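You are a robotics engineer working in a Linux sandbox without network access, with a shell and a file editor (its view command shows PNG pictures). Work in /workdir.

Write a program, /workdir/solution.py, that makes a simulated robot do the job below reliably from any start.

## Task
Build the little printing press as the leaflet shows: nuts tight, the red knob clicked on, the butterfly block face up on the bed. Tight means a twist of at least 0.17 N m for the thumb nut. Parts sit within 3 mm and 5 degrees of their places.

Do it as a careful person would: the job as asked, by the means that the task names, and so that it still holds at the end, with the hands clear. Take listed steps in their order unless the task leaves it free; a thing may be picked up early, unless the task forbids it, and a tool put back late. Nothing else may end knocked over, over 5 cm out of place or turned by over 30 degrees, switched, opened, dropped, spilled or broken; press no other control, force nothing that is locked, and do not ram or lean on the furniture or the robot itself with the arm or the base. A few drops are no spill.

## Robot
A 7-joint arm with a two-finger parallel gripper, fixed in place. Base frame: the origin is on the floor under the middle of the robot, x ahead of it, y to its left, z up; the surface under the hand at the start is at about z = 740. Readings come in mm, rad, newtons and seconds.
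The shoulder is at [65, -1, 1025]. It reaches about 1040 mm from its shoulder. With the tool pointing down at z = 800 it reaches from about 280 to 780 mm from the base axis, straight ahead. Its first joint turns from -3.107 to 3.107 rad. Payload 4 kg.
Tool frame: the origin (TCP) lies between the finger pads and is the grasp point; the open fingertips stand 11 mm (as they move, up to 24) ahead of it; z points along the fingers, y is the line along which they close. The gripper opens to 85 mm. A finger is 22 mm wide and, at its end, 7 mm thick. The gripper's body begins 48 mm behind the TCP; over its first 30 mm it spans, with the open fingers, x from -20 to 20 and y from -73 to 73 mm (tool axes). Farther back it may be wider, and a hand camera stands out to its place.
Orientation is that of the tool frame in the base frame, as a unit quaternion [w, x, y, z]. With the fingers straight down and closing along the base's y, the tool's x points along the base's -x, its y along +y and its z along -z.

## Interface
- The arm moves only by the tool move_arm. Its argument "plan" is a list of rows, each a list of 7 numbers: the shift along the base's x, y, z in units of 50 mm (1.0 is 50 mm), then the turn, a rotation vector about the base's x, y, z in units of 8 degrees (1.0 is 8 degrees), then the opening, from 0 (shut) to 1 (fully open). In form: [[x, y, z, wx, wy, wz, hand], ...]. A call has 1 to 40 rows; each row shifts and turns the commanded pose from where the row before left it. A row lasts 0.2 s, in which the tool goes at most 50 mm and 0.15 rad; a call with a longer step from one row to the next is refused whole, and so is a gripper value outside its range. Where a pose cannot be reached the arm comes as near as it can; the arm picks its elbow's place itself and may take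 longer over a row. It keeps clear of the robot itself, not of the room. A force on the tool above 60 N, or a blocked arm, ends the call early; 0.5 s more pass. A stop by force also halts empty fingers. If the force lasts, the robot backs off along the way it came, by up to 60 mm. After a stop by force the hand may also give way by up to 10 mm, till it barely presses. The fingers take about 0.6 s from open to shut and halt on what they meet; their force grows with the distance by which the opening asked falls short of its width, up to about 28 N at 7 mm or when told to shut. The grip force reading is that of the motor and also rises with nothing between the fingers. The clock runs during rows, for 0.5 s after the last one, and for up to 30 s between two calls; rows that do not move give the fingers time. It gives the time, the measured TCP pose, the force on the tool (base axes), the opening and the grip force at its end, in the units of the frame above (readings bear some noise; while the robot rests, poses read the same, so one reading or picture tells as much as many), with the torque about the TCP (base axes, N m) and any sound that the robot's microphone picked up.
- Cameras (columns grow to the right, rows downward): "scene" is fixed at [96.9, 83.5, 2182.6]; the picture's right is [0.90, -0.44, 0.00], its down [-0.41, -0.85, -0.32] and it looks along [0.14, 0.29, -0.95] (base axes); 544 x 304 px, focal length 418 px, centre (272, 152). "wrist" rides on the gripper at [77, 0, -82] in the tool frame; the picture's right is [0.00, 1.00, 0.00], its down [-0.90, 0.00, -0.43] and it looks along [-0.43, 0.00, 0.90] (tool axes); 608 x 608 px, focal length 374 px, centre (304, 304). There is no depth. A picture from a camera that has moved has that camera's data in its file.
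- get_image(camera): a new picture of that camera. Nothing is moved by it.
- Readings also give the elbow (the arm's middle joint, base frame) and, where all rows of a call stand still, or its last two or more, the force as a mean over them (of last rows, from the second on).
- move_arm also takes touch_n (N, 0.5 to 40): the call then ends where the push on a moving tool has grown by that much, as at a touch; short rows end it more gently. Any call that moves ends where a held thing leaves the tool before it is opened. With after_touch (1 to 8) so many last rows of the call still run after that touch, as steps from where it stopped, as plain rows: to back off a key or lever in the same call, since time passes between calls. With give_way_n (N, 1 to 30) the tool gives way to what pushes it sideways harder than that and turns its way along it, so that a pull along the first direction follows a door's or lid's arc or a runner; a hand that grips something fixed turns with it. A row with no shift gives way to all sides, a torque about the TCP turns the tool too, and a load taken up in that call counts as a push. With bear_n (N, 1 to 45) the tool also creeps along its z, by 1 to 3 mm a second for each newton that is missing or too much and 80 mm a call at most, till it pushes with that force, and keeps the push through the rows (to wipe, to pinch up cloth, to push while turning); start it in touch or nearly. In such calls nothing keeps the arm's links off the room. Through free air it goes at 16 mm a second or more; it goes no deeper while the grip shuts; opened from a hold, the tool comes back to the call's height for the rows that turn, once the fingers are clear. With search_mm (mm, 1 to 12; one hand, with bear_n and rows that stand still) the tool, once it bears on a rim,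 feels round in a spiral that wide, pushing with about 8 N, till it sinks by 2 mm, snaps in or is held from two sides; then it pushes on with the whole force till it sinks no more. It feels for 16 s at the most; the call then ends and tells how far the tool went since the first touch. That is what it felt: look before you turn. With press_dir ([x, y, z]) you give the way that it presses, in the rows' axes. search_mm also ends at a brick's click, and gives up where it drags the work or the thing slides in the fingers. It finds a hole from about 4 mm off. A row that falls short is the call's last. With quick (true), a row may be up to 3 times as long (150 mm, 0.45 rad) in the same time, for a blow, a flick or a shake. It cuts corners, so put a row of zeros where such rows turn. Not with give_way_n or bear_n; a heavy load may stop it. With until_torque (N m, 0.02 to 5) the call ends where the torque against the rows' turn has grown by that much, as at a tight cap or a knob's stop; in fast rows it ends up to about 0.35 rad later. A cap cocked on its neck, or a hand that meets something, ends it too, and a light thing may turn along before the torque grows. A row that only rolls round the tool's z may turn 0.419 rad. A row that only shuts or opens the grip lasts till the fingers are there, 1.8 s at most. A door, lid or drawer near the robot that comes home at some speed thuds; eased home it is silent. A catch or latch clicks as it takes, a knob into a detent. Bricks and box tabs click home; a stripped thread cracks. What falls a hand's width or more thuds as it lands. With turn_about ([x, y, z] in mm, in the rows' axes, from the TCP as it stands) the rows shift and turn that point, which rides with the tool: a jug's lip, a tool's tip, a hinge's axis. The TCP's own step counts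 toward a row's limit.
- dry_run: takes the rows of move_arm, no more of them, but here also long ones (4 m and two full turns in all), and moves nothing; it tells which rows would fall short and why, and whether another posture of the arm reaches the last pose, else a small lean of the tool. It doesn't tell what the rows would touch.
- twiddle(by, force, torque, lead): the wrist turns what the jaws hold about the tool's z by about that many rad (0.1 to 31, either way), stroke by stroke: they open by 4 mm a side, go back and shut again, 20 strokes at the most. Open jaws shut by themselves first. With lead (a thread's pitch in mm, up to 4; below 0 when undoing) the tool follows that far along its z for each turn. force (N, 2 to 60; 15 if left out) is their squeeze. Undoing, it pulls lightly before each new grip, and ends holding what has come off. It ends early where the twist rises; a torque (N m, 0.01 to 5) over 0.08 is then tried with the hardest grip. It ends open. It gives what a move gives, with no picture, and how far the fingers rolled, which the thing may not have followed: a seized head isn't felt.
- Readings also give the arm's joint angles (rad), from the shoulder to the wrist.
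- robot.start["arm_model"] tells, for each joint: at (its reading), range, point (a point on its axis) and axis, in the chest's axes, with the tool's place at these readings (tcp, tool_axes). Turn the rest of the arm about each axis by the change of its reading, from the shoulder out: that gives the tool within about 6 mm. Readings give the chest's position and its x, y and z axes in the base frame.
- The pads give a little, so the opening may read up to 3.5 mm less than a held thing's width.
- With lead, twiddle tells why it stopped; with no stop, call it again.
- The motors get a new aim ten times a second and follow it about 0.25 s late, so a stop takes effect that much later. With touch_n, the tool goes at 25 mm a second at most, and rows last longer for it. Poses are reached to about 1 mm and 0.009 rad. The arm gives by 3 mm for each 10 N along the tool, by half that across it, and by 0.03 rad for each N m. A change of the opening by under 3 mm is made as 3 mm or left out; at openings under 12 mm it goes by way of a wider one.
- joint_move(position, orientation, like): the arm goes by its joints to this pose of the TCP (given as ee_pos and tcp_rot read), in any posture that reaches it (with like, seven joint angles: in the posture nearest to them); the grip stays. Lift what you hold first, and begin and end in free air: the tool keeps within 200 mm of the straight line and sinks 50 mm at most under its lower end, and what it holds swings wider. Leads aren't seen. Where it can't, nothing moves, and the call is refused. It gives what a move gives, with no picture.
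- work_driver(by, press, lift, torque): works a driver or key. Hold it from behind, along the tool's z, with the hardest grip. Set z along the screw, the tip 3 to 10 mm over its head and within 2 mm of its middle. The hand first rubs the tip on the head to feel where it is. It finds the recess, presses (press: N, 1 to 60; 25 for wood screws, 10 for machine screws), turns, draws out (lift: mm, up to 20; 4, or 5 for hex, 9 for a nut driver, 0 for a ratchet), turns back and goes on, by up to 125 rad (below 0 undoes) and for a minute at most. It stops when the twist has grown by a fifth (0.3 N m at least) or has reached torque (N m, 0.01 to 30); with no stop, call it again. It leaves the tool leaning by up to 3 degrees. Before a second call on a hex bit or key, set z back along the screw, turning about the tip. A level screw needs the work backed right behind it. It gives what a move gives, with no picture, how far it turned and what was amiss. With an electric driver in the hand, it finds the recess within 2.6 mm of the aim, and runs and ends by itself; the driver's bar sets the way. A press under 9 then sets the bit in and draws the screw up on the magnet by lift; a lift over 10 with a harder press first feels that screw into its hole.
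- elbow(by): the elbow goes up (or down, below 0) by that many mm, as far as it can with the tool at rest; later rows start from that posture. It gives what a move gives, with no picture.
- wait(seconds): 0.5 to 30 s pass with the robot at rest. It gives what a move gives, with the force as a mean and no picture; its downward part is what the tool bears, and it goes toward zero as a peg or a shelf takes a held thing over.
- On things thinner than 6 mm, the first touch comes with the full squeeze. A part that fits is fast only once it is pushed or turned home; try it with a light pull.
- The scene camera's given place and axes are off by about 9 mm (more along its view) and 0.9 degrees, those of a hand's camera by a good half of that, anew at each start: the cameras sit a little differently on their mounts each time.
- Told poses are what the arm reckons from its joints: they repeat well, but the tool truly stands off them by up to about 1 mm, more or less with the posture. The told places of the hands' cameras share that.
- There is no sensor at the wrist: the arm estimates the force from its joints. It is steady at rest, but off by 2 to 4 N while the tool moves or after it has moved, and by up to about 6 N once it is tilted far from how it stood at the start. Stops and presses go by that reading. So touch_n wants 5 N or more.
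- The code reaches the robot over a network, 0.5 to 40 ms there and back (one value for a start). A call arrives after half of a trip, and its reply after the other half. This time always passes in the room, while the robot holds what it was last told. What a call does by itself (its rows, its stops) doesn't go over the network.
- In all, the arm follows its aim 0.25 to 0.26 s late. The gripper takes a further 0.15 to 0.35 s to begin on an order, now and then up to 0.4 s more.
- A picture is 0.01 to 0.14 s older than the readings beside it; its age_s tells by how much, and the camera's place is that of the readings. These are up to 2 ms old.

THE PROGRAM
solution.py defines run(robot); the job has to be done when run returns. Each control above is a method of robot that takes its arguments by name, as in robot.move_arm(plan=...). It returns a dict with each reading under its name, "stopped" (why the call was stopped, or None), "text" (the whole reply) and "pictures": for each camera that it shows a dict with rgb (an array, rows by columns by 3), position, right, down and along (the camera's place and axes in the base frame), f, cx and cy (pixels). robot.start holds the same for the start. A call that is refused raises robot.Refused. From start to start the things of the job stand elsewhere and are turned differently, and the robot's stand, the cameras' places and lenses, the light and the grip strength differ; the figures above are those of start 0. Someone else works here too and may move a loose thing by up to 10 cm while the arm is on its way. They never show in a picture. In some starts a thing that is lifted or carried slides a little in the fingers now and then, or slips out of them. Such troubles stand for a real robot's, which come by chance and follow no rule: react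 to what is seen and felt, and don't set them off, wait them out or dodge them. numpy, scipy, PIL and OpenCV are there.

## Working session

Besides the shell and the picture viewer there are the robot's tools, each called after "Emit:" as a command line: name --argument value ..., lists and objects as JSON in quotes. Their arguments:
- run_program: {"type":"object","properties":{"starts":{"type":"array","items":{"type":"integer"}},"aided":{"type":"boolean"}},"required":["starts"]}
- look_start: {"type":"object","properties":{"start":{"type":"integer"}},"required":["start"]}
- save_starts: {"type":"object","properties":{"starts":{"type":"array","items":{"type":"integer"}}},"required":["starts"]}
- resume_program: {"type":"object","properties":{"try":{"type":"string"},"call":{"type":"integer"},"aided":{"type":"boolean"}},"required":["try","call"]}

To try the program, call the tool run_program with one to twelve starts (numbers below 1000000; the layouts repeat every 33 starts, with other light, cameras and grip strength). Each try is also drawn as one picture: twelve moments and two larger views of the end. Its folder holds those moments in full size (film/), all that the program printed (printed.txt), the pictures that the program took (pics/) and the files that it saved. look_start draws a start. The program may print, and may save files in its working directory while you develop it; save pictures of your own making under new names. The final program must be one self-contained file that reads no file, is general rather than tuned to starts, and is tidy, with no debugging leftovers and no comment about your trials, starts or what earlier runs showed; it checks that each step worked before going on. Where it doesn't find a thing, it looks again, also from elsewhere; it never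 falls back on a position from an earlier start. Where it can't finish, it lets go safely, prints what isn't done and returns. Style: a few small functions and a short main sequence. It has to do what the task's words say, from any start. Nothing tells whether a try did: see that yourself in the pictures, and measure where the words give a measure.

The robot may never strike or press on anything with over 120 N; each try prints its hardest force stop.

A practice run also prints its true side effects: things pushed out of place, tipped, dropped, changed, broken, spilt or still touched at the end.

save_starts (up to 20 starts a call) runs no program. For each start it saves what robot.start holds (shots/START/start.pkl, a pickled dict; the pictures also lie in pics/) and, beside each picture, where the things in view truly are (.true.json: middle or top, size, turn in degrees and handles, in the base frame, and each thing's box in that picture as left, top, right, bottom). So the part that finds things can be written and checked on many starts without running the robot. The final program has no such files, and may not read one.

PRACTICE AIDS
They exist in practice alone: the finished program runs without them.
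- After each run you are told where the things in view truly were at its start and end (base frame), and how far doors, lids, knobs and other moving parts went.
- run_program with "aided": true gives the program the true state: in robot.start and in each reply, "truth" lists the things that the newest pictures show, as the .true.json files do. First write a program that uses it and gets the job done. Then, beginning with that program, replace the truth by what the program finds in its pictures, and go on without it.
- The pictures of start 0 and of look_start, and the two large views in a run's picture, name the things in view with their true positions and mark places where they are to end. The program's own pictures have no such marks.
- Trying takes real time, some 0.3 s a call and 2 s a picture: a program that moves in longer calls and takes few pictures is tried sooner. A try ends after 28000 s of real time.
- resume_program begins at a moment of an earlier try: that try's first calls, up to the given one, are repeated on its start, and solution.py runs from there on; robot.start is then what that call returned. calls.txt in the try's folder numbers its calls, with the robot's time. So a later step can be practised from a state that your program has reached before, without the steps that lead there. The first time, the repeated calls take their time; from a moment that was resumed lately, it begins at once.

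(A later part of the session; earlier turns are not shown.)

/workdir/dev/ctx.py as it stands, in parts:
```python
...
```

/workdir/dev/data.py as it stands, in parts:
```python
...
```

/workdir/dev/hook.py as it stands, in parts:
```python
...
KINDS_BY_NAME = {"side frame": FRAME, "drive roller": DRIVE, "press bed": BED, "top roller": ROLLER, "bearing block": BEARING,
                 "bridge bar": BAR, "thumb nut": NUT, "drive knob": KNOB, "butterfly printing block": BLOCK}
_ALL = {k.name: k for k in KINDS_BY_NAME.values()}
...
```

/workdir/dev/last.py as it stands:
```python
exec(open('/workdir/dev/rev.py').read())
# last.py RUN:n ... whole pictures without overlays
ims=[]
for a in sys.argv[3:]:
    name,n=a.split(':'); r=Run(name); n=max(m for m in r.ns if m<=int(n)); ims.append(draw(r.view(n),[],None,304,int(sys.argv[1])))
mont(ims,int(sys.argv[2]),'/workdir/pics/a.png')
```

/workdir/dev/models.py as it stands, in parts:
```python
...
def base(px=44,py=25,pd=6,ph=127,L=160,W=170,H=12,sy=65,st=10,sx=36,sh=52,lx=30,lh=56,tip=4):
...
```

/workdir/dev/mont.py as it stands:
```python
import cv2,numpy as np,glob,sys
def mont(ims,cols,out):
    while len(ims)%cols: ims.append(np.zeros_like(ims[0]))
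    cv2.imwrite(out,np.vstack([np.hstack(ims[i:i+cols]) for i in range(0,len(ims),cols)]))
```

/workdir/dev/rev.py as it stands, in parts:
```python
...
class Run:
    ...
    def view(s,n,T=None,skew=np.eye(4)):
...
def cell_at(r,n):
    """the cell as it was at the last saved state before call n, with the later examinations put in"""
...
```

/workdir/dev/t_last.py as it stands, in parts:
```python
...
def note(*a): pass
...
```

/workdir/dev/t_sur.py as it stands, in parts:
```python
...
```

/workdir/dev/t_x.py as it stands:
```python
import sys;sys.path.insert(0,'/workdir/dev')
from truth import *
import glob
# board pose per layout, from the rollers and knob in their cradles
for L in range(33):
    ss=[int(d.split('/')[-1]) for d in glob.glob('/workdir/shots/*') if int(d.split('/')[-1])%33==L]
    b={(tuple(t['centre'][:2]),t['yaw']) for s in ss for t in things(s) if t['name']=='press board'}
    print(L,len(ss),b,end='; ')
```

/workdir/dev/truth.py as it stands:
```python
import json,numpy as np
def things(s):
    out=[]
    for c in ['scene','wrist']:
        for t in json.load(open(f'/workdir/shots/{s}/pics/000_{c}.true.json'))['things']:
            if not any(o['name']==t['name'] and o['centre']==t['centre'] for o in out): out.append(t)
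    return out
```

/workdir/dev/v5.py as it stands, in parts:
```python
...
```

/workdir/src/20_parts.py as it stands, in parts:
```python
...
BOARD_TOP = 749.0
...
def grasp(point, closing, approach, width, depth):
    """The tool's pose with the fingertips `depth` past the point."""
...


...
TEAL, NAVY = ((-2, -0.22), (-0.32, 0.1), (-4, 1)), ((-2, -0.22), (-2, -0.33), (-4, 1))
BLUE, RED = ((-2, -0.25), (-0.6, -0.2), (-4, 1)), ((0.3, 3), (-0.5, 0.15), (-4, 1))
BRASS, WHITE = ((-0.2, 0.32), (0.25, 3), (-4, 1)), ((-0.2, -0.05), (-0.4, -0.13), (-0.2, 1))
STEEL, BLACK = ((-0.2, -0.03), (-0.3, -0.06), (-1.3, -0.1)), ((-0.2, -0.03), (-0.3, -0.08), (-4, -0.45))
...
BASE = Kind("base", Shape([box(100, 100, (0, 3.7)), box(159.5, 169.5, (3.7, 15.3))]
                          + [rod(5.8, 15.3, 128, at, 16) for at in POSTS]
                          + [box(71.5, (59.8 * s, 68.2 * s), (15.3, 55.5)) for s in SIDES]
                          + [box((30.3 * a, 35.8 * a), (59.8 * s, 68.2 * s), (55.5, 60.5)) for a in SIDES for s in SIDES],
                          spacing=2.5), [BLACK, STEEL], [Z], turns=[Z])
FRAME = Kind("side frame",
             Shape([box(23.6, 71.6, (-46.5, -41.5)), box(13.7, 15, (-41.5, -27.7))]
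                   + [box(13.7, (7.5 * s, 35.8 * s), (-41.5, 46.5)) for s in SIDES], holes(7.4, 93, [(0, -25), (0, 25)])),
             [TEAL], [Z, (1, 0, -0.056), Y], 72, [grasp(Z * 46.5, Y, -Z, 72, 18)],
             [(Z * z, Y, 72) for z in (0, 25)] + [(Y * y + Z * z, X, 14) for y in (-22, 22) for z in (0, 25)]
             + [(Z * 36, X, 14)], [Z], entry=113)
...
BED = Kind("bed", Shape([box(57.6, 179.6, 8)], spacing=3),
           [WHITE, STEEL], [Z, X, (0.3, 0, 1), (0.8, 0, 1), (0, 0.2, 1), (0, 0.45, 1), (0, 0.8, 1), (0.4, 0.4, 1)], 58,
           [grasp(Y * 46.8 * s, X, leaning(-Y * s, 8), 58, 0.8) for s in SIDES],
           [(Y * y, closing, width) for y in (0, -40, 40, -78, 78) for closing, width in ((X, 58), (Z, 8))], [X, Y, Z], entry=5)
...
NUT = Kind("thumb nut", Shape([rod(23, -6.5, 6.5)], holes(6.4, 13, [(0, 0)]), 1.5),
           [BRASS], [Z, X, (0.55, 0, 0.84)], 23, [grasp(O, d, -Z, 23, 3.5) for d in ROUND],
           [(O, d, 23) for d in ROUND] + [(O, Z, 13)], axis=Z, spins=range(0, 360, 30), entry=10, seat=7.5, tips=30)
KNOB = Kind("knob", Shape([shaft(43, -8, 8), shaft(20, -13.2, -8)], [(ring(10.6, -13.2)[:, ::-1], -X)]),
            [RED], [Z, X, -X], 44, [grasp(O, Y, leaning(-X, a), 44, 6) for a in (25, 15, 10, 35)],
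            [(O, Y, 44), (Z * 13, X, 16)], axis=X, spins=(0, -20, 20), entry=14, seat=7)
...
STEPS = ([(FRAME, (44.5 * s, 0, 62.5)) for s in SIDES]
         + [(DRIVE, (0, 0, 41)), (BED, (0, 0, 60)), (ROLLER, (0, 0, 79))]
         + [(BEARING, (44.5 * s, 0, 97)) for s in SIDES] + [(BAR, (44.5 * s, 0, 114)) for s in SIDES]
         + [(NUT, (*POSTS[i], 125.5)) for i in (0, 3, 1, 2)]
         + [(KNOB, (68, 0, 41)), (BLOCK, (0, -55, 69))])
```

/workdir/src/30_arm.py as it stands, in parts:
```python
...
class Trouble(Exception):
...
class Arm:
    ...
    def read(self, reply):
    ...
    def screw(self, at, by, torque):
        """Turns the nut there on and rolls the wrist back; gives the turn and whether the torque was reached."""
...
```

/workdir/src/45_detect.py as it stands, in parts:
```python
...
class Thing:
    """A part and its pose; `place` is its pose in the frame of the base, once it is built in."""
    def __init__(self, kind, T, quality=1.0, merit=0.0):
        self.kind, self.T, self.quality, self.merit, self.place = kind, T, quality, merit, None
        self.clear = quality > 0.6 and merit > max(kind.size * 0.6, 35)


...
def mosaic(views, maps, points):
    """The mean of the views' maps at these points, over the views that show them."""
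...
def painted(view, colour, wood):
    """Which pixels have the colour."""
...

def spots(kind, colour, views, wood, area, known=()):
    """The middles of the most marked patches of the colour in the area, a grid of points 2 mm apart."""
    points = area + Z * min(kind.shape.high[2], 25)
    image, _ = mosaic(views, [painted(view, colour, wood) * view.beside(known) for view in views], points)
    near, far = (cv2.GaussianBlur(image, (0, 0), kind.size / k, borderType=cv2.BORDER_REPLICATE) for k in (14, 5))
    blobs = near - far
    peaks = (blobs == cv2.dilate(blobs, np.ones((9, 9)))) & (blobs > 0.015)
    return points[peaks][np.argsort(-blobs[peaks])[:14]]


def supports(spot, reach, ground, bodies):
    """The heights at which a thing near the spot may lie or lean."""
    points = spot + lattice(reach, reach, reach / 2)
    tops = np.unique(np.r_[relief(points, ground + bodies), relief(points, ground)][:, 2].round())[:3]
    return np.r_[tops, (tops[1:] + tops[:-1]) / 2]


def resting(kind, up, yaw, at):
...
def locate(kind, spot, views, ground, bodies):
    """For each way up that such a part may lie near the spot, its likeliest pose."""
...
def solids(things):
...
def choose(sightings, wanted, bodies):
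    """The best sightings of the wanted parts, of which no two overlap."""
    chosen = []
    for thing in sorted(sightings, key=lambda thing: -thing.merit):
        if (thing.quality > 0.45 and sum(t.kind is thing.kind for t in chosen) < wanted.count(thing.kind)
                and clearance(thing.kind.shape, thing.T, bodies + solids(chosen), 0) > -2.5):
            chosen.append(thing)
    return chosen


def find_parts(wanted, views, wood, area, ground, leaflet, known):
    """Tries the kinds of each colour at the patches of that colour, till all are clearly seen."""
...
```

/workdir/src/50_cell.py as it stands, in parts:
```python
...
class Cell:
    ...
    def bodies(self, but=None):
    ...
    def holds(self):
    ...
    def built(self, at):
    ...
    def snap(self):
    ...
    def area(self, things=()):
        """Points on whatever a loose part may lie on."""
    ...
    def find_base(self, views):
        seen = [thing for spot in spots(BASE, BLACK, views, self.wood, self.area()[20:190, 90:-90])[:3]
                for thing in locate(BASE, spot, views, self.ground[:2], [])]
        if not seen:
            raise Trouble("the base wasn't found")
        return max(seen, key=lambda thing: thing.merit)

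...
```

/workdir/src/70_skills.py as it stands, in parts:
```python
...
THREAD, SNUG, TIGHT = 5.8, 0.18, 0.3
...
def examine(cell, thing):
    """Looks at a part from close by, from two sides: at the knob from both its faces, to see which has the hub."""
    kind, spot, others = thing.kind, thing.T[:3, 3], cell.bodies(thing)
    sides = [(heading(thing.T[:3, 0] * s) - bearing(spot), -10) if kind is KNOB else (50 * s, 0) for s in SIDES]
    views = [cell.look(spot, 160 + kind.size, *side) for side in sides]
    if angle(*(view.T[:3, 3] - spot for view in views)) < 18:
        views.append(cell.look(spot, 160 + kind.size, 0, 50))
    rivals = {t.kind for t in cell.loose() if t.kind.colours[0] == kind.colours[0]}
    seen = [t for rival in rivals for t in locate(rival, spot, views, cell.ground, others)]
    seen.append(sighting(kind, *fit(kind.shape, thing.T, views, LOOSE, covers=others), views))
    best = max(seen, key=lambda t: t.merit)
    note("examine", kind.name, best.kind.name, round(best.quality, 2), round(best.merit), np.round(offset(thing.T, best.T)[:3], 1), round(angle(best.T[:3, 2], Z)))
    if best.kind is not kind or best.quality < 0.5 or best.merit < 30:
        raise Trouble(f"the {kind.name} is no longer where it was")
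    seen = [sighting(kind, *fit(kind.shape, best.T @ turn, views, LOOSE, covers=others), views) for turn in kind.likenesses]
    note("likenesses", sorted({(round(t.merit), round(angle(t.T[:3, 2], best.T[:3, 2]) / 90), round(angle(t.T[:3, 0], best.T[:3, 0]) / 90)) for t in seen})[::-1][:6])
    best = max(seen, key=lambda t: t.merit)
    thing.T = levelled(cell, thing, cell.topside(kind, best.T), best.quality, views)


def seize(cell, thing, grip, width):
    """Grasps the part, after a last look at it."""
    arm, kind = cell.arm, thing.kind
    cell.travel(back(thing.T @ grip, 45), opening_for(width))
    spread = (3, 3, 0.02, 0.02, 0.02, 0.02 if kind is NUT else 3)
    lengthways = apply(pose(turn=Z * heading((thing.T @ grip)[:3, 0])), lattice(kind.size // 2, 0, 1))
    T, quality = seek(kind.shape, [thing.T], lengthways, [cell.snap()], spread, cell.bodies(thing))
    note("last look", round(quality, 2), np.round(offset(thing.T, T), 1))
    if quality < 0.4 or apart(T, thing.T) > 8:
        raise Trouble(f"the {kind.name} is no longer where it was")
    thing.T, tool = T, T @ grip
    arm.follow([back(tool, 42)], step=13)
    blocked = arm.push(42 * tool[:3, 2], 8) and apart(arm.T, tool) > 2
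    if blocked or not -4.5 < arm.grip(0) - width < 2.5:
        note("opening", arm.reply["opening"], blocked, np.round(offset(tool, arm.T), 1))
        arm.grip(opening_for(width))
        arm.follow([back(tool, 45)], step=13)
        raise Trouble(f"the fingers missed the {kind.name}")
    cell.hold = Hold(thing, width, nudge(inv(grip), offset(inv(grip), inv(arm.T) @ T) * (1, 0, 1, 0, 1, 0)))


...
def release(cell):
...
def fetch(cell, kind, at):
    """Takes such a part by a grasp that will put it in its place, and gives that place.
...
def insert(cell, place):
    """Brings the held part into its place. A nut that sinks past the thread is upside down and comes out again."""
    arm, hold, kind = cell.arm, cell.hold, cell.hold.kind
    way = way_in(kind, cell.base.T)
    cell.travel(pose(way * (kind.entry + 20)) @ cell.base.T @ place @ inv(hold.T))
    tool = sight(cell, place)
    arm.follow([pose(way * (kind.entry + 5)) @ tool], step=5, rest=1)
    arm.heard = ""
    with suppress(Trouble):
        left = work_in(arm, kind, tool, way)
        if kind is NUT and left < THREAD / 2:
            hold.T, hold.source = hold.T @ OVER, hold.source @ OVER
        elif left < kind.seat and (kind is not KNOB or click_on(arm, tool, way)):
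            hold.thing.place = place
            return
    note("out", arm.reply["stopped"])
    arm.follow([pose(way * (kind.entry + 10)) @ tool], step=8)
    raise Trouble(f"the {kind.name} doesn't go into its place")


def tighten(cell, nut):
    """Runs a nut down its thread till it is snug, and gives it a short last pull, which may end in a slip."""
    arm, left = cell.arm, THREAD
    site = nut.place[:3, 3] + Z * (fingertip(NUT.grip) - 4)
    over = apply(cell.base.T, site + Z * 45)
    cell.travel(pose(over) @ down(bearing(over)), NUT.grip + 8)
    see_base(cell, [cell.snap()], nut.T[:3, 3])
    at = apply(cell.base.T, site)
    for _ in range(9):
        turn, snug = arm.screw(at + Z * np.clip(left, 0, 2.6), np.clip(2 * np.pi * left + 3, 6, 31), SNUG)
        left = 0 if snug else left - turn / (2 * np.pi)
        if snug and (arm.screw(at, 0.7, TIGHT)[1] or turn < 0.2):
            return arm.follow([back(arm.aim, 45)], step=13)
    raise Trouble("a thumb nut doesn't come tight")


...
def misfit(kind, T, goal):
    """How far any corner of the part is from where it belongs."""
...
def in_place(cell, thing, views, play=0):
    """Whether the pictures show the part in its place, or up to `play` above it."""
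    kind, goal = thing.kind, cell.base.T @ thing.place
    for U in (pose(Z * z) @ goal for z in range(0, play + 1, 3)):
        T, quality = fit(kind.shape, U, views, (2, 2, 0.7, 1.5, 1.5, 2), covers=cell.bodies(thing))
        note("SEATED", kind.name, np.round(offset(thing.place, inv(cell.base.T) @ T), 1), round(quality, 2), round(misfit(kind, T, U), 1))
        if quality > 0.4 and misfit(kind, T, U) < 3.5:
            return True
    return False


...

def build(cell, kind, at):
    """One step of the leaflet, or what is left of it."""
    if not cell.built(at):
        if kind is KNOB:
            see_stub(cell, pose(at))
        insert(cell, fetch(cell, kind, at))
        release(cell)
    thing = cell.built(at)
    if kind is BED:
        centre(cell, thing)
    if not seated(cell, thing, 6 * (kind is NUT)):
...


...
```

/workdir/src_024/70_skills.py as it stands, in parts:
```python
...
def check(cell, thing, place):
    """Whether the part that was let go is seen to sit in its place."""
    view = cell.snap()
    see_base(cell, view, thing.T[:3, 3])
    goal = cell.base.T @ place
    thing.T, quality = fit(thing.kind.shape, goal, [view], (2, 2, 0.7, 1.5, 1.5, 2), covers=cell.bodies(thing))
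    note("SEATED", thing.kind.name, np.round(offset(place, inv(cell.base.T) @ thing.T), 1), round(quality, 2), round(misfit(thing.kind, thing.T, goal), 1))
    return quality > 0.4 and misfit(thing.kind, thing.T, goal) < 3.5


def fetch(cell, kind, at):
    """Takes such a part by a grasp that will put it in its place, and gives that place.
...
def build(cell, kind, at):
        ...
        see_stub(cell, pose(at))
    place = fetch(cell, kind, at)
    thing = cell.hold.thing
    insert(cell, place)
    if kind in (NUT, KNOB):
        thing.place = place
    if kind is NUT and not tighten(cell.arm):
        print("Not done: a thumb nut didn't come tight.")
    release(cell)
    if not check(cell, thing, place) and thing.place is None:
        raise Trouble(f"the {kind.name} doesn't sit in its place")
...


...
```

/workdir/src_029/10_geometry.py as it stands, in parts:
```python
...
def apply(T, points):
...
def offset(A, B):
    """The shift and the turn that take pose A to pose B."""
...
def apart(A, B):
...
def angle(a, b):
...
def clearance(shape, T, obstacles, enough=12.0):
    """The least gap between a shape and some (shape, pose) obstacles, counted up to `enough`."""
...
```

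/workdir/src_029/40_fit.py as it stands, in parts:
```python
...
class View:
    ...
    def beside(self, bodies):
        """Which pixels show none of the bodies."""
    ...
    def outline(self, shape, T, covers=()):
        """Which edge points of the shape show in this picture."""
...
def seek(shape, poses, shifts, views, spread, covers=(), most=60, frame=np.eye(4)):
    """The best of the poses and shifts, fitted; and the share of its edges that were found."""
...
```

```bash
cd /workdir && python - <<'E'
def sub(f,a,b,n=1):
    s=open(f).read(); assert s.count(a)>=1,(f,a); open(f,'w').write(s.replace(a,b,n))
sub('src/45_detect.py','''                and clearance(thing.kind.shape, thing.T, bodies + solids(chosen), 0) > -2.5):''','''                and all(apart(t.T, thing.T) > 11 for t in chosen)
                and clearance(thing.kind.shape, thing.T, bodies + solids(chosen), 0) > -2.5):''')
sub('src/70_skills.py','''    T, quality = seek(kind.shape, [thing.T], lengthways, [cell.snap()], spread, cell.bodies(thing))
    note("last look", round(quality, 2), np.round(offset(thing.T, T), 1))
    if quality < 0.4 or apart(T, thing.T) > 8:
        raise Trouble(f"the {kind.name} is no longer where it was")
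    thing.T, tool = T, T @ grip
''','''    view = cell.snap()
    if len(view.outline(kind.shape, thing.T, cell.bodies(thing))) > 25:
        T, quality = seek(kind.shape, [thing.T], lengthways, [view], spread, cell.bodies(thing))
        note("last look", round(quality, 2), np.round(offset(thing.T, T), 1))
        if quality < 0.4 or apart(T, thing.T) > 8:
            raise Trouble(f"the {kind.name} is no longer where it was")
        thing.T = T
    tool = thing.T @ grip
''')
sub('src/70_skills.py','inv(arm.T) @ T) * (1, 0, 1, 0, 1, 0)','inv(arm.T) @ thing.T) * (1, 0, 1, 0, 1, 0)')
sub('src/70_skills.py','''    """Grasps the part, after a last look at it."""''','''    """Grasps the part, after a last look at it, unless the press is in the way of that."""''')
sub('src/70_skills.py','''    for _ in range(9):
        turn, snug = arm.screw(at + Z * np.clip(left, 0, 2.6), np.clip(2 * np.pi * left + 3, 6, 31), SNUG)''','''    for _ in range(12):
        turn, snug = arm.screw(at + Z * np.clip(left, 0, 2.6), np.clip(2 * np.pi * left + 3, 6, 11), SNUG)''')
sub('src/70_skills.py','''        if quality > 0.4 and misfit(kind, T, U) < 3.5:''','''        if quality > (0.46 if kind is NUT else 0.57) and misfit(kind, T, U) < 3.5:''')
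sub('src/70_skills.py','''            hold.thing.place = place
            return
''','''            return
''')
sub('src/70_skills.py','''        insert(cell, fetch(cell, kind, at))
        release(cell)
''','''        place = fetch(cell, kind, at)
        try:
            insert(cell, place)
        except Trouble:
            if not dropped_in(cell, place):
                raise
        cell.hold.thing.place = place
        release(cell)
''')
sub('src/70_skills.py','''def build(cell, kind, at):''','''def dropped_in(cell, place):
    """Whether the part left the fingers right over its place, so that it may have fallen into it."""
    miss = offset(cell.arm.T @ cell.hold.T, cell.base.T @ place)[:2]
    return not cell.holds() and cell.hold.kind is not KNOB and norm(miss) < 20


def build(cell, kind, at):''')
E
OMP_NUM_THREADS=1 python dev/t_sur.py 031_start301 244 | grep -E "^[0-9]|bear"; python dev/ctx.py 031_start301 222 255 bearing | cut -c1-120
```

```text
9 9 24
bearing block 0.49 14 False [131. 774. 750.] 86 (442, 2)
  222 t446 DROP bearing block [ 44.  -0. 186.]
  222 t446 TROUBLE bearing block dropped
  242 t470 found 15
  253 t519 examine bearing block bearing block 0.3 5 [-0.6  0.3 -0.3] 87
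  253 t519 TROUBLE bearing block the bearing block is no longer where it was
   true 222 (413.0, 353.0, 853.0) 45.0 90
```

```bash
cd /workdir && OMP_NUM_THREADS=1 python dev/v5.py 304 500 3 031_start301:249 031_start301:251 031_start301:253 031_start306:216 031_start306:226 031_start298:212
```

```text
(no output)
```

View /workdir/pics/a.png

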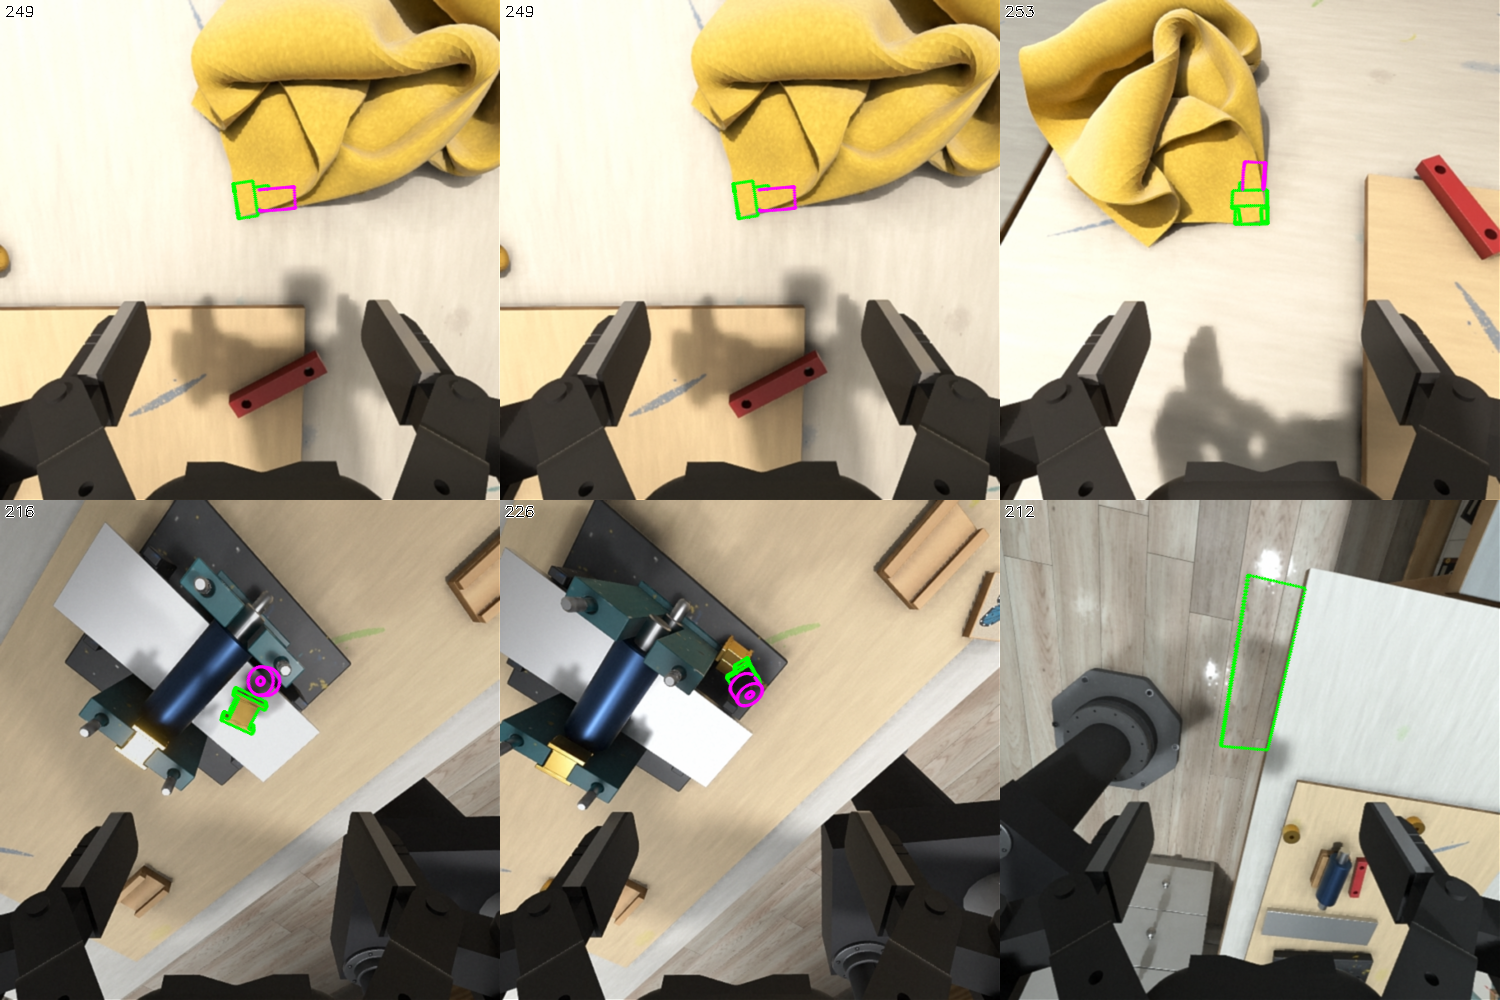

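```bash
cd /workdir && python dev/ctx.py 031_start298 135 245 "press bed" | grep -E "bed|found|true|touch" | cut -c1-130; grep -h "examine bed" runs/02[3-9]*/notes.txt | awk '{print $6, $7}' | sort -n | head -20 | tr '\n' ';'; for n in 23 135 232; do OMP_NUM_THREADS=1 python dev/t_sur.py 031_start298 $n 2>&1| grep -E "^[0-9]|bed"; done
```

```text
  135 t299 found 15
  203 t474 examine bed bed 0.54 80 [-25.2  18.4 -14.5] 10
  205 t484 drag bed [48. 13.  0.] 0
  212 t494 examine bed bed 0.43 35 [19.5 15.7 28.3] 89
  212 t494 TROUBLE bed the bed is no longer where it was
  232 t523 found 15
  236 t557 examine bed bed 0.81 388 [-0.2  0.3  0.8] 0
   true 145 (371.0, 474.0, 753.0) -43.0 0
   true 146 (371.0, 473.0, 753.0) -43.0 0
   true 243 (371.0, 474.0, 778.0) -43.0 0
   true 244 (371.0, 473.0, 904.0) -43.0 0
   true 245 (497.0, 399.0, 904.0) -37.0 0
0.4 25;0.42 24;0.44 31;0.45 34;0.45 34;0.46 34;0.46 42;0.46 42;0.46 47;0.47 44;0.57 124;0.64 181;0.66 203;0.67 215;0.68 222;0.68 225;0.68 228;0.69 174;0.69 239;0.69 239;14 14 139
bed 0.67 116 True [ 30. 574. 756.] 22 (355, 0)
12 12 29
bed 0.69 334 True [371. 473. 753.] 1 (0, 0)
```

```bash
cd /workdir && cat > dev/t_bedspot.py <<'E'
exec(open('/workdir/dev/rev.py').read())
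from multiprocessing import Pool
cv2.setNumThreads(1)
COL=[WHITE,STEEL,((-0.2,-0.03),(-0.4,-0.1),(-0.9,1)),((-0.25,-0.02),(-0.45,-0.08),(-1.3,1))]
def one(name):
    r=Run(name); out=[]
    for l in r.log['notes']:
        if ' found ' not in l or 'TROUBLE' in l: continue
        n=int(l.split()[0])
        if n<45: continue
        cell=cell_at(r,n)
        if cell.built(dict(STEPS)[BED]): continue
        ns=[m for m in r.ns if m<=n][-10:]; views=[r.view(m,skew=cell.skew) for m in ns]
        press=[cell.base]+[t for t in cell.things if t.place is not None]; area=cell.area(press)
        tr=[t for m,ts in r.log['truth'] if m<=n for t in ts or [] if t['name']=='press bed'][-1]; row=[]
        for c in COL:
            sp=spots(BED,c,views,cell.wood,area,cell.leaflet+solids(press)); d=norm((sp-tr['centre'])[:,:2],axis=1)
            on=sp[:,2]>755; i=d.argmin()
            row.append((int(i),int(on[:i].sum()),round(d[i])))
        out.append((name[-3:],n,tr['tilt'],*row))
        if len(out)>2: break
    return out
ds=[d.split('/')[-1] for d in sorted(glob.glob('/workdir/runs/02[4589]*')+glob.glob('/workdir/runs/031*')) if glob.glob(d+'/log.pkl')]
R=sum(Pool(2).map(one,ds),[]); print(len(R))
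for k in range(len(COL)): print(k,'miss',sum(r[3+k][2]>30 for r in R),'rank>0',sum(r[3+k][0]>0 for r in R),'onboard rank>0',sum(r[3+k][1]>0 for r in R))
for r in R:
    if r[3][0]>0 or r[3][2]>15 or r[5][2]>15: print(r)
E
OMP_NUM_THREADS=1 timeout 570 python dev/t_bedspot.py
```

```text
47
0 miss 32 rank>0 24 onboard rank>0 0
1 miss 41 rank>0 47 onboard rank>0 23
2 miss 34 rank>0 28 onboard rank>0 0
3 miss 36 rank>0 28 onboard rank>0 0
('216', 129, 0, (1, 0, 42), (4, 0, 60), (1, 0, 42), (1, 0, 44))
('223', 132, 0, (0, 0, 36), (1, 0, 51), (0, 0, 28), (0, 0, 27))
('225', 69, 0, (1, 0, 33), (10, 1, 118), (1, 0, 35), (1, 0, 37))
('227', 67, 0, (4, 0, 44), (7, 1, 11), (0, 0, 36), (0, 0, 36))
('227', 121, 0, (0, 0, 42), (3, 0, 46), (0, 0, 36), (0, 0, 38))
('239', 88, 0, (1, 0, 32), (9, 1, 47), (1, 0, 37), (1, 0, 37))
('239', 323, 0, (0, 0, 37), (7, 0, 77), (1, 0, 37), (1, 0, 37))
('239', 511, 0, (1, 0, 40), (8, 0, 106), (1, 0, 40), (1, 0, 40))
('245', 317, 0, (0, 0, 34), (7, 0, 68), (0, 0, 34), (0, 0, 36))
('245', 505, 0, (0, 0, 40), (13, 0, 19), (0, 0, 38), (0, 0, 38))
('245', 693, 0, (0, 0, 22), (10, 0, 117), (0, 0, 22), (0, 0, 22))
('259', 147, 0, (0, 0, 38), (5, 0, 6), (1, 0, 38), (1, 0, 38))
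('259', 171, 0, (0, 0, 36), (7, 0, 39), (0, 0, 36), (0, 0, 36))
('259', 195, 0, (1, 0, 45), (11, 0, 25), (1, 0, 45), (1, 0, 47))
('260', 131, 0, (1, 0, 36), (6, 0, 46), (0, 0, 38), (0, 0, 36))
('260', 155, 0, (4, 0, 34), (3, 0, 30), (0, 0, 36), (0, 0, 38))
('260', 189, 0, (0, 0, 28), (8, 0, 50), (0, 0, 30), (0, 0, 32))
('264', 134, 0, (1, 0, 34), (11, 0, 41), (1, 0, 38), (1, 0, 40))
('284', 88, 0, (1, 0, 39), (5, 1, 76), (1, 0, 41), (1, 0, 41))
('284', 177, 0, (0, 0, 19), (9, 0, 61), (0, 0, 19), (0, 0, 19))
('291', 154, 0, (0, 0, 38), (8, 1, 111), (1, 0, 38), (1, 0, 38))
('265', 134, 0, (1, 0, 36), (9, 1, 148), (1, 0, 38), (1, 0, 38))
('265', 402, 0, (2, 0, 43), (10, 1, 83), (1, 0, 43), (1, 0, 43))
('265', 676, 0, (1, 0, 43), (6, 1, 90), (1, 0, 43), (1, 0, 42))
('266', 69, 0, (0, 0, 27), (11, 1, 47), (1, 0, 29), (1, 0, 33))
('266', 189, 0, (2, 0, 37), (3, 0, 191), (1, 0, 35), (1, 0, 33))
('268', 90, 0, (1, 0, 19), (7, 1, 61), (1, 0, 21), (1, 0, 21))
('280', 70, 0, (0, 0, 31), (10, 1, 154), (0, 0, 33), (0, 0, 35))
('280', 125, 0, (0, 0, 27), (10, 1, 157), (0, 0, 33), (0, 0, 35))
('280', 229, 0, (0, 0, 26), (11, 0, 201), (0, 0, 22), (0, 0, 18))
('283', 117, 0, (0, 0, 19), (11, 1, 111), (1, 0, 23), (1, 0, 23))
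('286', 117, 0, (0, 0, 38), (8, 1, 109), (1, 0, 40), (1, 0, 40))
('288', 91, 0, (3, 0, 32), (9, 1, 95), (2, 0, 32), (2, 0, 32))
('288', 218, 21, (13, 0, 6), (1, 0, 67), (8, 0, 33), (4, 0, 89))
('288', 242, 21, (12, 0, 11), (1, 0, 18), (4, 0, 15), (4, 0, 15))
('290', 133, 0, (3, 0, 36), (8, 0, 46), (2, 0, 36), (2, 0, 32))
('295', 91, 0, (0, 0, 30), (6, 1, 75), (0, 0, 32), (0, 0, 34))
('295', 175, 0, (0, 0, 19), (11, 1, 34), (0, 0, 13), (0, 0, 19))
('295', 265, 0, (0, 0, 31), (10, 1, 141), (0, 0, 31), (0, 0, 33))
('297', 69, 0, (2, 0, 25), (13, 1, 58), (1, 0, 29), (2, 0, 23))
('297', 193, 0, (1, 0, 36), (12, 0, 56), (1, 0, 38), (1, 0, 38))
('298', 135, 0, (2, 0, 66), (13, 2, 34), (12, 0, 61), (10, 0, 59))
('298', 232, 0, (1, 0, 38), (9, 0, 98), (1, 0, 38), (1, 0, 40))
('304', 67, 0, (0, 0, 33), (7, 1, 39), (1, 0, 33), (1, 0, 33))
('304', 101, 0, (1, 0, 19), (6, 1, 76), (1, 0, 23), (1, 0, 23))
('304', 181, 0, (0, 0, 33), (7, 1, 62), (0, 0, 35), (0, 0, 35))
```

```bash
cd /workdir && cat > dev/t_spots.py <<'E'
exec(open('/workdir/dev/rev.py').read())
from multiprocessing import Pool
cv2.setNumThreads(1)
def spots2(kind, colour, views, wood, area, known=(), shift=0):
    points = area + Z * min(kind.shape.high[2], 25)
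    image, _ = mosaic(views, [painted(view, colour, wood) * view.beside(known) for view in views], points)
    near, far = (cv2.GaussianBlur(image, (0, 0), kind.size / k, borderType=cv2.BORDER_REPLICATE) for k in (14, 5))
    blobs = near - far
    peaks = (blobs == cv2.dilate(blobs, np.ones((9, 9)))) & (blobs > 0.015)
    out=[]
    for peak,spot in list(zip(np.sort(blobs[peaks])[::-1],points[peaks][np.argsort(-blobs[peaks])]))[:14]:
        patch=points[blobs>peak*shift] if shift else None
        for _ in range(3 if shift else 0):
            spot=patch[norm((patch-spot)[:,:2],axis=1)<kind.size/2].mean(0)
        out.append(spot)
    return np.array(out)
def one(name):
    r=Run(name); out=[]; k=0
    for l in r.log['notes']:
        if ' found ' not in l or 'TROUBLE' in l: continue
        n=int(l.split()[0])
        if n<45: continue
        cell=cell_at(r,n); k+=1
        ns=[m for m in r.ns if m<=n][-10:]; views=[r.view(m,skew=cell.skew) for m in ns]
        press=[cell.base]+[t for t in cell.things if t.place is not None]; area=cell.area(press)
        tr={(t['name'],tuple(np.round(np.array(t['centre'])/8))):t for m,ts in r.log['truth'] if ns[0]<=m<=n for t in ts or []}
        for kind in {k for k,at in STEPS if not cell.built(at)}:
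            c=kind.colours[0]; S=[spots2(kind,c,views,cell.wood,area,cell.leaflet+solids(t for t in press if c in t.kind.colours),s) for s in (0,.3,.5)]
            for t in tr.values():
                if KINDS_BY_NAME.get(t['name']) is kind and all(norm(p.T[:3,3]-t['centre'])>10 for p in press):
                    out.append((kind.name,*[norm((sp-t['centre'])[:,:2],axis=1).min() if len(sp) else 999 for sp in S]))
        if k>1: break
    return out
ds=[d.split('/')[-1] for d in sorted(glob.glob('/workdir/runs/02[4589]*')+glob.glob('/workdir/runs/031*')) if glob.glob(d+'/log.pkl')]
R=sum(Pool(2).map(one,ds),[])
for k,kind in _ALL.items():
    a=np.array([r[1:] for r in R if r[0]==k]); print(k,len(a),'reach',round(min(6+kind.size/5,28)),*[np.percentile(a[:,i],[50,90,98,100]).round() for i in range(3)])
E
OMP_NUM_THREADS=1 timeout 575 python dev/t_spots.py
```

```text
side frame 31 reach 28 [ 7. 26. 28. 29.] [ 4. 10. 13. 15.] [ 3.  7. 11. 12.]
drive roller 21 reach 28 [ 6.  9. 11. 11.] [5. 7. 7. 7.] [6. 7. 8. 8.]
bed 38 reach 28 [34. 42. 58. 61.] [16. 26. 49. 62.] [18. 26. 51. 64.]
top roller 38 reach 28 [2. 3. 3. 4.] [1. 3. 3. 3.] [1. 2. 3. 3.]
bearing block 98 reach 13 [4. 6. 8. 9.] [2. 3. 5. 7.] [2. 3. 6. 7.]
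bridge bar 127 reach 21 [11. 16. 18. 31.] [ 2.  5.  8. 33.] [ 1.  4.  5. 32.]
thumb nut 296 reach 13 [ 3.  7.  9. 12.] [1. 3. 5. 9.] [ 1.  3.  7. 11.]
knob 78 reach 19 [2. 4. 4. 4.] [4. 5. 5. 6.] [3. 4. 4. 5.]
butterfly block 79 reach 19 [2. 6. 7. 7.] [2. 7. 8. 8.] [2. 6. 7. 8.]
```

```bash
cd /workdir && python - <<'E'
s=open('dev/t_spots.py').read()
s=s.replace("for kind in {k for k,at in STEPS if not cell.built(at)}:","for kind in {k for k,at in STEPS if not cell.built(at)}&{BED}:")
s=s.replace("if c in t.kind.colours),s) for s in (0,.3,.5)]","),.3) for c in (WHITE,((-0.2,-0.03),(-0.4,-0.1),(-0.9,1)),((-0.25,-0.02),(-0.5,-0.08),(-1.3,1)),((-0.3,0.0),(-0.6,-0.1),(-0.7,1)))]")
s=s.replace("out.append((kind.name,","out.append((name[-3:]+':'+str(n),")
s=s.replace("if k>1: break","if k>2: break").replace("kind.size/2].mean","kind.size*.6].mean")
s=s[:s.index("for k,kind in _ALL")]+"a=np.array([r[1:] for r in R]); print(len(a),*[np.percentile(a[:,i],[50,90,98,100]).round() for i in range(4)]); print([(r[0],np.round(r[1:]).tolist()) for r in R if max(r[1:])>28])\n"
open('dev/t_x.py','w').write(s)
E
OMP_NUM_THREADS=1 timeout 575 python dev/t_x.py;  OMP_NUM_THREADS=1 python dev/last.py 400 4 031_start298:119 031_start298:121 031_start298:123 031_start298:131
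```

```text
47 [13. 27. 57. 70.] [13. 18. 60. 60.] [12. 19. 61. 61.] [13. 19. 60. 60.]
[('227:121', [32.0, 16.0, 16.0, 16.0]), ('288:218', [56.0, 60.0, 61.0, 60.0]), ('288:242', [70.0, 60.0, 61.0, 60.0]), ('297:69', [36.0, 60.0, 43.0, 58.0]), ('298:135', [37.0, 40.0, 25.0, 20.0])]
```

View /workdir/pics/a.png

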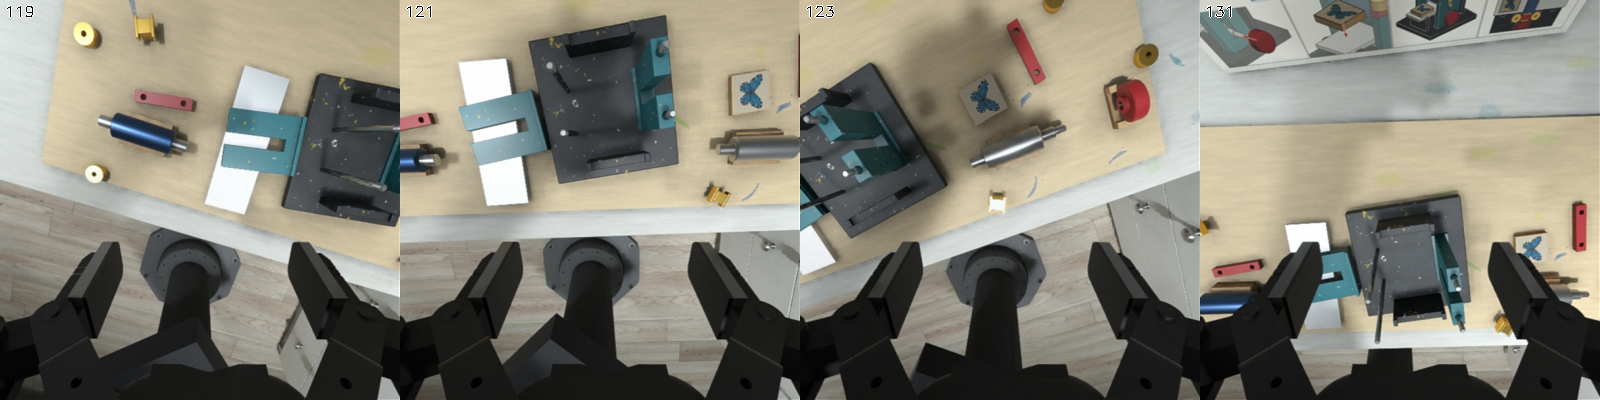

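```bash
cd /workdir && python - <<'E'
s=open('dev/t_x.py').read()
s=s.replace("    near, far =","    image*=area[...,2]>BOARD_TOP-1\n    near, far =")
open('dev/t_x.py','w').write(s)
E
OMP_NUM_THREADS=1 timeout 575 python dev/t_x.py; cat dev/t_det.py | head -40
```

```text
47 [ 3.  9. 21. 22.] [ 3.  8. 26. 27.] [ 4.  8. 27. 27.] [ 3.  8. 26. 27.]
[]
exec(open('/workdir/dev/data.py').read())
import time
WANT=[k for k,_ in STEPS]
for name in SURVEYS[int(sys.argv[1])::2]:
    r=Run(name); T,E,V=calibrated(r); th=all_truth(r); t0=time.time(); B0=board_of(th); V=V[:8]
    raw=[r.view(n) for n in r.ns[:8]]
    B=find_board(B0@pose((25,-25,0),Z*2.5),raw); wood=board_colour(B,V)
    area=apply(B,grid(np.arange(-200,200,2),np.arange(-170,170,2),0))
    b=[t for s in spots(BASE,BLACK,raw,wood,area)[:1] for t in locate(BASE,s,raw,[(BOARD,B)],[])][0]
    d=offset(T,b.T); d[5]=(norm(d[3:])+90)%180-90
    B=find_board(B,V); L=find_leaflet(B,V); t1=time.time()
    if 0: print(name,'board',offset(B0,B)[[0,1,5]].round(1),'base',d[[0,1,2,5]].round(1),round(b.quality,2),'leaf',(inv(B)@L)[:2,3].round(),round(heading((inv(B)@L)[:3,0]),1),round(t1-t0))
    area=apply(B,grid(np.arange(-480,480,2),np.arange(-204,250,2),0)); SEEN.clear(); V=[View(r.picture(n),E,85,[(BASE.shape,T),(LEAFLET,L)]) for n in r.ns[:15]]
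    F=find_parts(WANT,V,wood,area,[(TABLE,B),(BOARD,B),(CRADLES,B),(LEAFLET,L)],[(BASE.shape,T)])
    good=[]
    for t in th:
        k=KINDS_BY_NAME.get(t['name'])
        if not k: continue
        m=[f for f in F if f.kind is k and norm(f.T[:3,3]-t['centre'])<12]; good+=m
        if not m: print('  MISS',k.name,apply(inv(B),t['centre']).round(),t['tilt'],[(f.kind.name,round(f.quality,2),round(f.merit)) for f in sorted(SEEN,key=lambda f:-f.merit) if norm(f.T[:3,3]-t["centre"])<20][:2])
        elif k.axis is not X and abs(angle(m[0].T[:3,2],Z)-t['tilt'])>10: print('  TILT',k.name,t['tilt'],round(angle(m[0].T[:3,2],Z)),round(m[0].quality,2))
    for f in F:
        if f not in good: print('  FALSE',f.kind.name,apply(inv(B),f.T[:3,3]).round(),round(f.quality,2),round(f.merit))
    far=[f for f in SEEN if all(norm(f.T[:3,3]-g.T[:3,3])>25 for g in good)]
    print(name,round(b.quality,2),d[[0,1,5]].round(),'t',round(time.time()-t1),'worst',[(f.kind.name,round(f.quality,2),round(f.merit)) for f in sorted(good,key=lambda f:f.merit)[:2]],'spurious',[(f.kind.name,round(f.quality,2),round(f.merit)) for f in sorted(far,key=lambda f:-f.merit)[:2]],flush=True)
    pickle.dump((B,L,[(f.kind.name,f.T) for f in F]),open(r.dir+'/found.pkl','wb'))
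```

```bash
cd /workdir && python - <<'E'
def sub(f,a,b,n=1):
    s=open(f).read(); assert s.count(a)>=1,(f,a); open(f,'w').write(s.replace(a,b,n))
sub('src/20_parts.py','((-0.2, -0.05), (-0.4, -0.13), (-0.2, 1))','((-0.2, -0.03), (-0.4, -0.1), (-0.9, 1))')
sub('src/20_parts.py','[WHITE, STEEL], [Z, X,','[WHITE], [Z, X,')
s=open('src/45_detect.py').read()
a=s.index('def spots('); b=s.index('def supports(')
s=s[:a]+'''def spots(kind, colour, views, wood, area, known=()):
    """The middles of the most marked patches of the colour in the area, a grid of points 2 mm apart."""
    points = area + Z * min(kind.shape.high[2], 25)
    image, _ = mosaic(views, [painted(view, colour, wood) * view.beside(known) for view in views], points)
    if colour is WHITE:
        image *= area[..., 2] > BOARD_TOP - 1  # The table round the board is white too.
    near, far = (cv2.GaussianBlur(image, (0, 0), kind.size / k, borderType=cv2.BORDER_REPLICATE) for k in (14, 5))
    blobs = near - far
    peaks = (blobs == cv2.dilate(blobs, np.ones((9, 9)))) & (blobs > 0.015)
    for peak, spot in sorted(zip(blobs[peaks], points[peaks]), key=lambda pair: -pair[0])[:14]:
        patch = points[blobs > 0.3 * peak]
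        for _ in range(3):
            spot = patch[norm((patch - spot)[:, :2], axis=1) < 0.55 * kind.size].mean(0)
        yield spot


'''+s[b:]
s=s.replace('merit > max(kind.size * 0.6, 35)','merit > max(kind.size * 0.8, 35)')
open('src/45_detect.py','w').write(s)
sub('src/50_cell.py','''        seen = [thing for spot in spots(BASE, BLACK, views, self.wood, self.area()[20:190, 90:-90])[:3]
''','''        seen = [thing for spot in islice(spots(BASE, BLACK, views, self.wood, self.area()[20:190, 90:-90]), 3)
''')
sub('src/70_skills.py','best.merit < 30:','best.merit < max(30, kind.size * 0.6):')
E
cat > dev/t_all.py <<'E'
exec(open('/workdir/dev/rev.py').read())
from multiprocessing import Pool
import time
cv2.setNumThreads(1)
def note(*a): pass
def one(name):
    r=Run(name); k=0
    for l in r.log.get('notes',[]):
        if ' found ' not in l or 'TROUBLE' in l: continue
        n=int(l.split()[0]); first=k==0; k+=1
        if k>int(sys.argv[2]): break
        cell=cell_at(r,n+first); t0=time.time()
        ns=[m for m in r.ns if m<=n][-17 if first else -10:]; views=[r.view(m,skew=cell.skew) for m in ns]; msg=[]
        if first:
            raw=[r.view(m) for m in ns[:10]]; T=cell.base.T; cell.base=None; b=cell.find_base(raw); cell.base=Thing(BASE,T)
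            if apart(b.T,T)>15 or abs(b.T[:3,0]@T[:3,0])<.99: msg.append(('BASE',offset(T,b.T).round()))
        press=[cell.base]+[t for t in cell.things if t.place is not None]
        wanted=[k for k,at in STEPS if not cell.built(at)]
        found=find_parts(wanted,views,cell.wood,cell.area(press),cell.ground,cell.leaflet,press)
        tr={(t['name'],tuple(np.round(np.array(t['centre'])/8))):t for m,ts in r.log['truth'] if ns[0]<=m<=n for t in ts or []}
        tr=[t for t in tr.values() if t['name'] in KINDS_BY_NAME and all(norm(p.T[:3,3]-t['centre'])>10 for p in press[1:])]
        for t in tr:
            if not any(f.kind is KINDS_BY_NAME[t['name']] and norm(f.T[:3,3]-t['centre'])<12 for f in found): msg.append(('MISS',t['name'],apply(inv(cell.base.T),t['centre']).round().tolist(),t['tilt']))
        for f in found:
            if not any(f.kind is KINDS_BY_NAME[t['name']] and norm(f.T[:3,3]-t['centre'])<12 for t in tr): msg.append(('FALSE',f.kind.name,apply(inv(cell.base.T),f.T[:3,3]).round().tolist(),round(f.quality,2),round(f.merit)))
        print(name,n,round(time.time()-t0),'unclear',[(f.kind.name,round(f.quality,2),round(f.merit)) for f in found if not f.clear],*msg,flush=True)
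ds=[d.split('/')[-1] for d in sorted(glob.glob('/workdir/runs/'+sys.argv[1]+'*')) if glob.glob(d+'/log.pkl')]
Pool(2).map(one,ds,1)
E
(OMP_NUM_THREADS=1 python dev/t_all.py '02[4589]' 2; OMP_NUM_THREADS=1 python dev/t_all.py '031' 4) > /tmp/all.txt 2>&1; wc -l /tmp/all.txt
```

```text
Still running in the background as job /tmp/bash_jobs.1000/c00972164694 (pid 5357).
```

```bash
wc -l /tmp/all.txt; grep -v "unclear \[\]$" /tmp/all.txt | cut -c1-230; awk '{print $3}' /tmp/all.txt | sort -n | awk '{a[NR]=$1} END{print a[1],a[int(NR/2)],a[NR]}'
```

```text
58 /tmp/all.txt
024_start216 35 44 unclear [('thumb nut', 0.46, 19)] ('MISS', 'side frame', [25.0, 182.0, 11.0], 81)
024_start219 35 55 unclear [('butterfly block', 0.58, 162)]
024_start219 250 17 unclear [('butterfly block', 0.6, 159)]
024_start225 36 62 unclear [('drive roller', 0.6, 101), ('butterfly block', 0.57, 107), ('bearing block', 0.59, 63), ('thumb nut', 0.57, 39)]
024_start225 69 45 unclear [('butterfly block', 0.58, 105), ('bearing block', 0.59, 51), ('thumb nut', 0.59, 47), ('thumb nut', 0.57, 39)]
025_start239 35 65 unclear [('butterfly block', 0.6, 138)]
025_start239 88 22 unclear [('drive roller', 0.47, 48)]
025_start249 35 47 unclear [('thumb nut', 0.5, 24)] ('MISS', 'side frame', [25.0, 182.0, 11.0], 81)
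025_start263 35 189 unclear [('bed', 0.58, 249)]
029_start265 134 53 unclear [('bridge bar', 0.47, 37)] ('MISS', 'bridge bar', [258.0, -24.0, 5.0], 1) ('FALSE', 'bridge bar', [224.0, -45.0, -2.0], 0.47, 37)
4 37 189
```

```bash
cd /workdir && grep -m3 -E "found|examine side" runs/025_start249/notes.txt runs/024_start216/notes.txt runs/030_start18/notes.txt | cut -c1-120; cat > dev/t_x.py <<'E'
exec(open('/workdir/dev/rev.py').read())
r=Run('025_start249'); n=35; cell=cell_at(r,n+1)
ns=[m for m in r.ns if m<=n][-17:]; views=[r.view(m,skew=cell.skew) for m in ns]
press=[cell.base]; area=cell.area(press); true=np.array([536,557,760.])
for spot in list(spots(FRAME,TEAL,views,cell.wood,area,cell.leaflet))[:3]:
    print(np.round(spot-true))
    for t in locate(FRAME,spot,views,cell.ground,solids(press)): print('  ',round(t.quality,2),round(t.merit),np.round(t.T[:3,3]-true),round(angle(t.T[:3,2],Z)),t.clear)
E
OMP_NUM_THREADS=1 python dev/t_x.py
```

```text
runs/025_start249/notes.txt:35 t73 found 15
runs/025_start249/notes.txt:39 t114 examine side frame side frame 0.76 331 [-0.3  0.2 -0.2] 0
runs/025_start249/notes.txt:62 t152 examine side frame side frame 0.63 283 [-0.4  0.  -0.7] 80
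runs/024_start216/notes.txt:35 t69 found 15
runs/024_start216/notes.txt:39 t108 examine side frame side frame 0.77 335 [-0.2  0.3  0.5] 0
runs/024_start216/notes.txt:61 t154 examine side frame side frame 0.63 263 [-0.2  0.2 -1.6] 81
runs/030_start18/notes.txt:35 t88 found 15
runs/030_start18/notes.txt:152 t338 examine side frame side frame 0.71 458 [-2.1 -2.1  0. ] 80
runs/030_start18/notes.txt:165 t362 examine side frame side frame 0.71 397 [ 0.4  1.9 -6.3] 89
[-12. -13.   6.]
   0.21 0 [-21. -25.  27.] 1 False
   0.44 145 [ 0. -1. -1.] 85 False
   0.25 4 [-20. -38.  15.] 91 False
[ -13. -187.   14.]
   0.76 590 [ -19. -184.   35.] 0 True
[  53. -241.   14.]
   0.09 -2 [  28. -254.   35.] 2 False
   0.12 -4 [  79. -212.   -3.] 93 False
   0.13 -3 [  24. -253.   22.] 93 False
```

```bash
cd /workdir && python - <<'E'
def sub(f,a,b,n=1):
    s=open(f).read(); assert s.count(a)>=1,(f,a); open(f,'w').write(s.replace(a,b,n))
sub('src/45_detect.py','quality > 0.6 and merit > max(kind.size * 0.8, 35)','merit > max(kind.size * 0.8, 35 if quality > 0.6 else 90)')
sub('src/45_detect.py','thing.quality > 0.45','thing.quality > 0.4')
sub('src/20_parts.py','''[TEAL], [Z, (1, 0, -0.056), Y], 72, [grasp(Z * 46.5, Y, -Z, 72, 18)],''','''[TEAL], [Z, (1, 0, -0.056), (1, 0, 0.2), (1, 0, -0.3), (1, 0, 0.7), (0.4, 0, 1), (0, 0.3, 1), Y, -Z],
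             72, [grasp(Z * 46.5, Y, -Z, 72, 18)],''')
E
OMP_NUM_THREADS=1 python dev/t_x.py | head -6;  sleep 420; tail -n +59 /tmp/all.txt | grep -v "unclear \[\]$" | cut -c1-230; wc -l /tmp/all.txt
```

```text
[-12. -13.   6.]
   0.21 0 [-21. -25.  27.] 1 False
   0.44 145 [ 0. -1. -1.] 85 True
[ -13. -187.   14.]
   0.76 590 [ -19. -184.   35.] 0 True
[  53. -241.   14.]
029_start267 35 233 unclear [('bed', 0.51, 177)]
029_start286 36 75 unclear [('drive roller', 0.52, 81)]
029_start288 35 86 unclear [('drive roller', 0.51, 77)]
029_start295 91 43 unclear [] ('MISS', 'side frame', [-77.0, 2.0, 46.0], 29)
74 /tmp/all.txt
```

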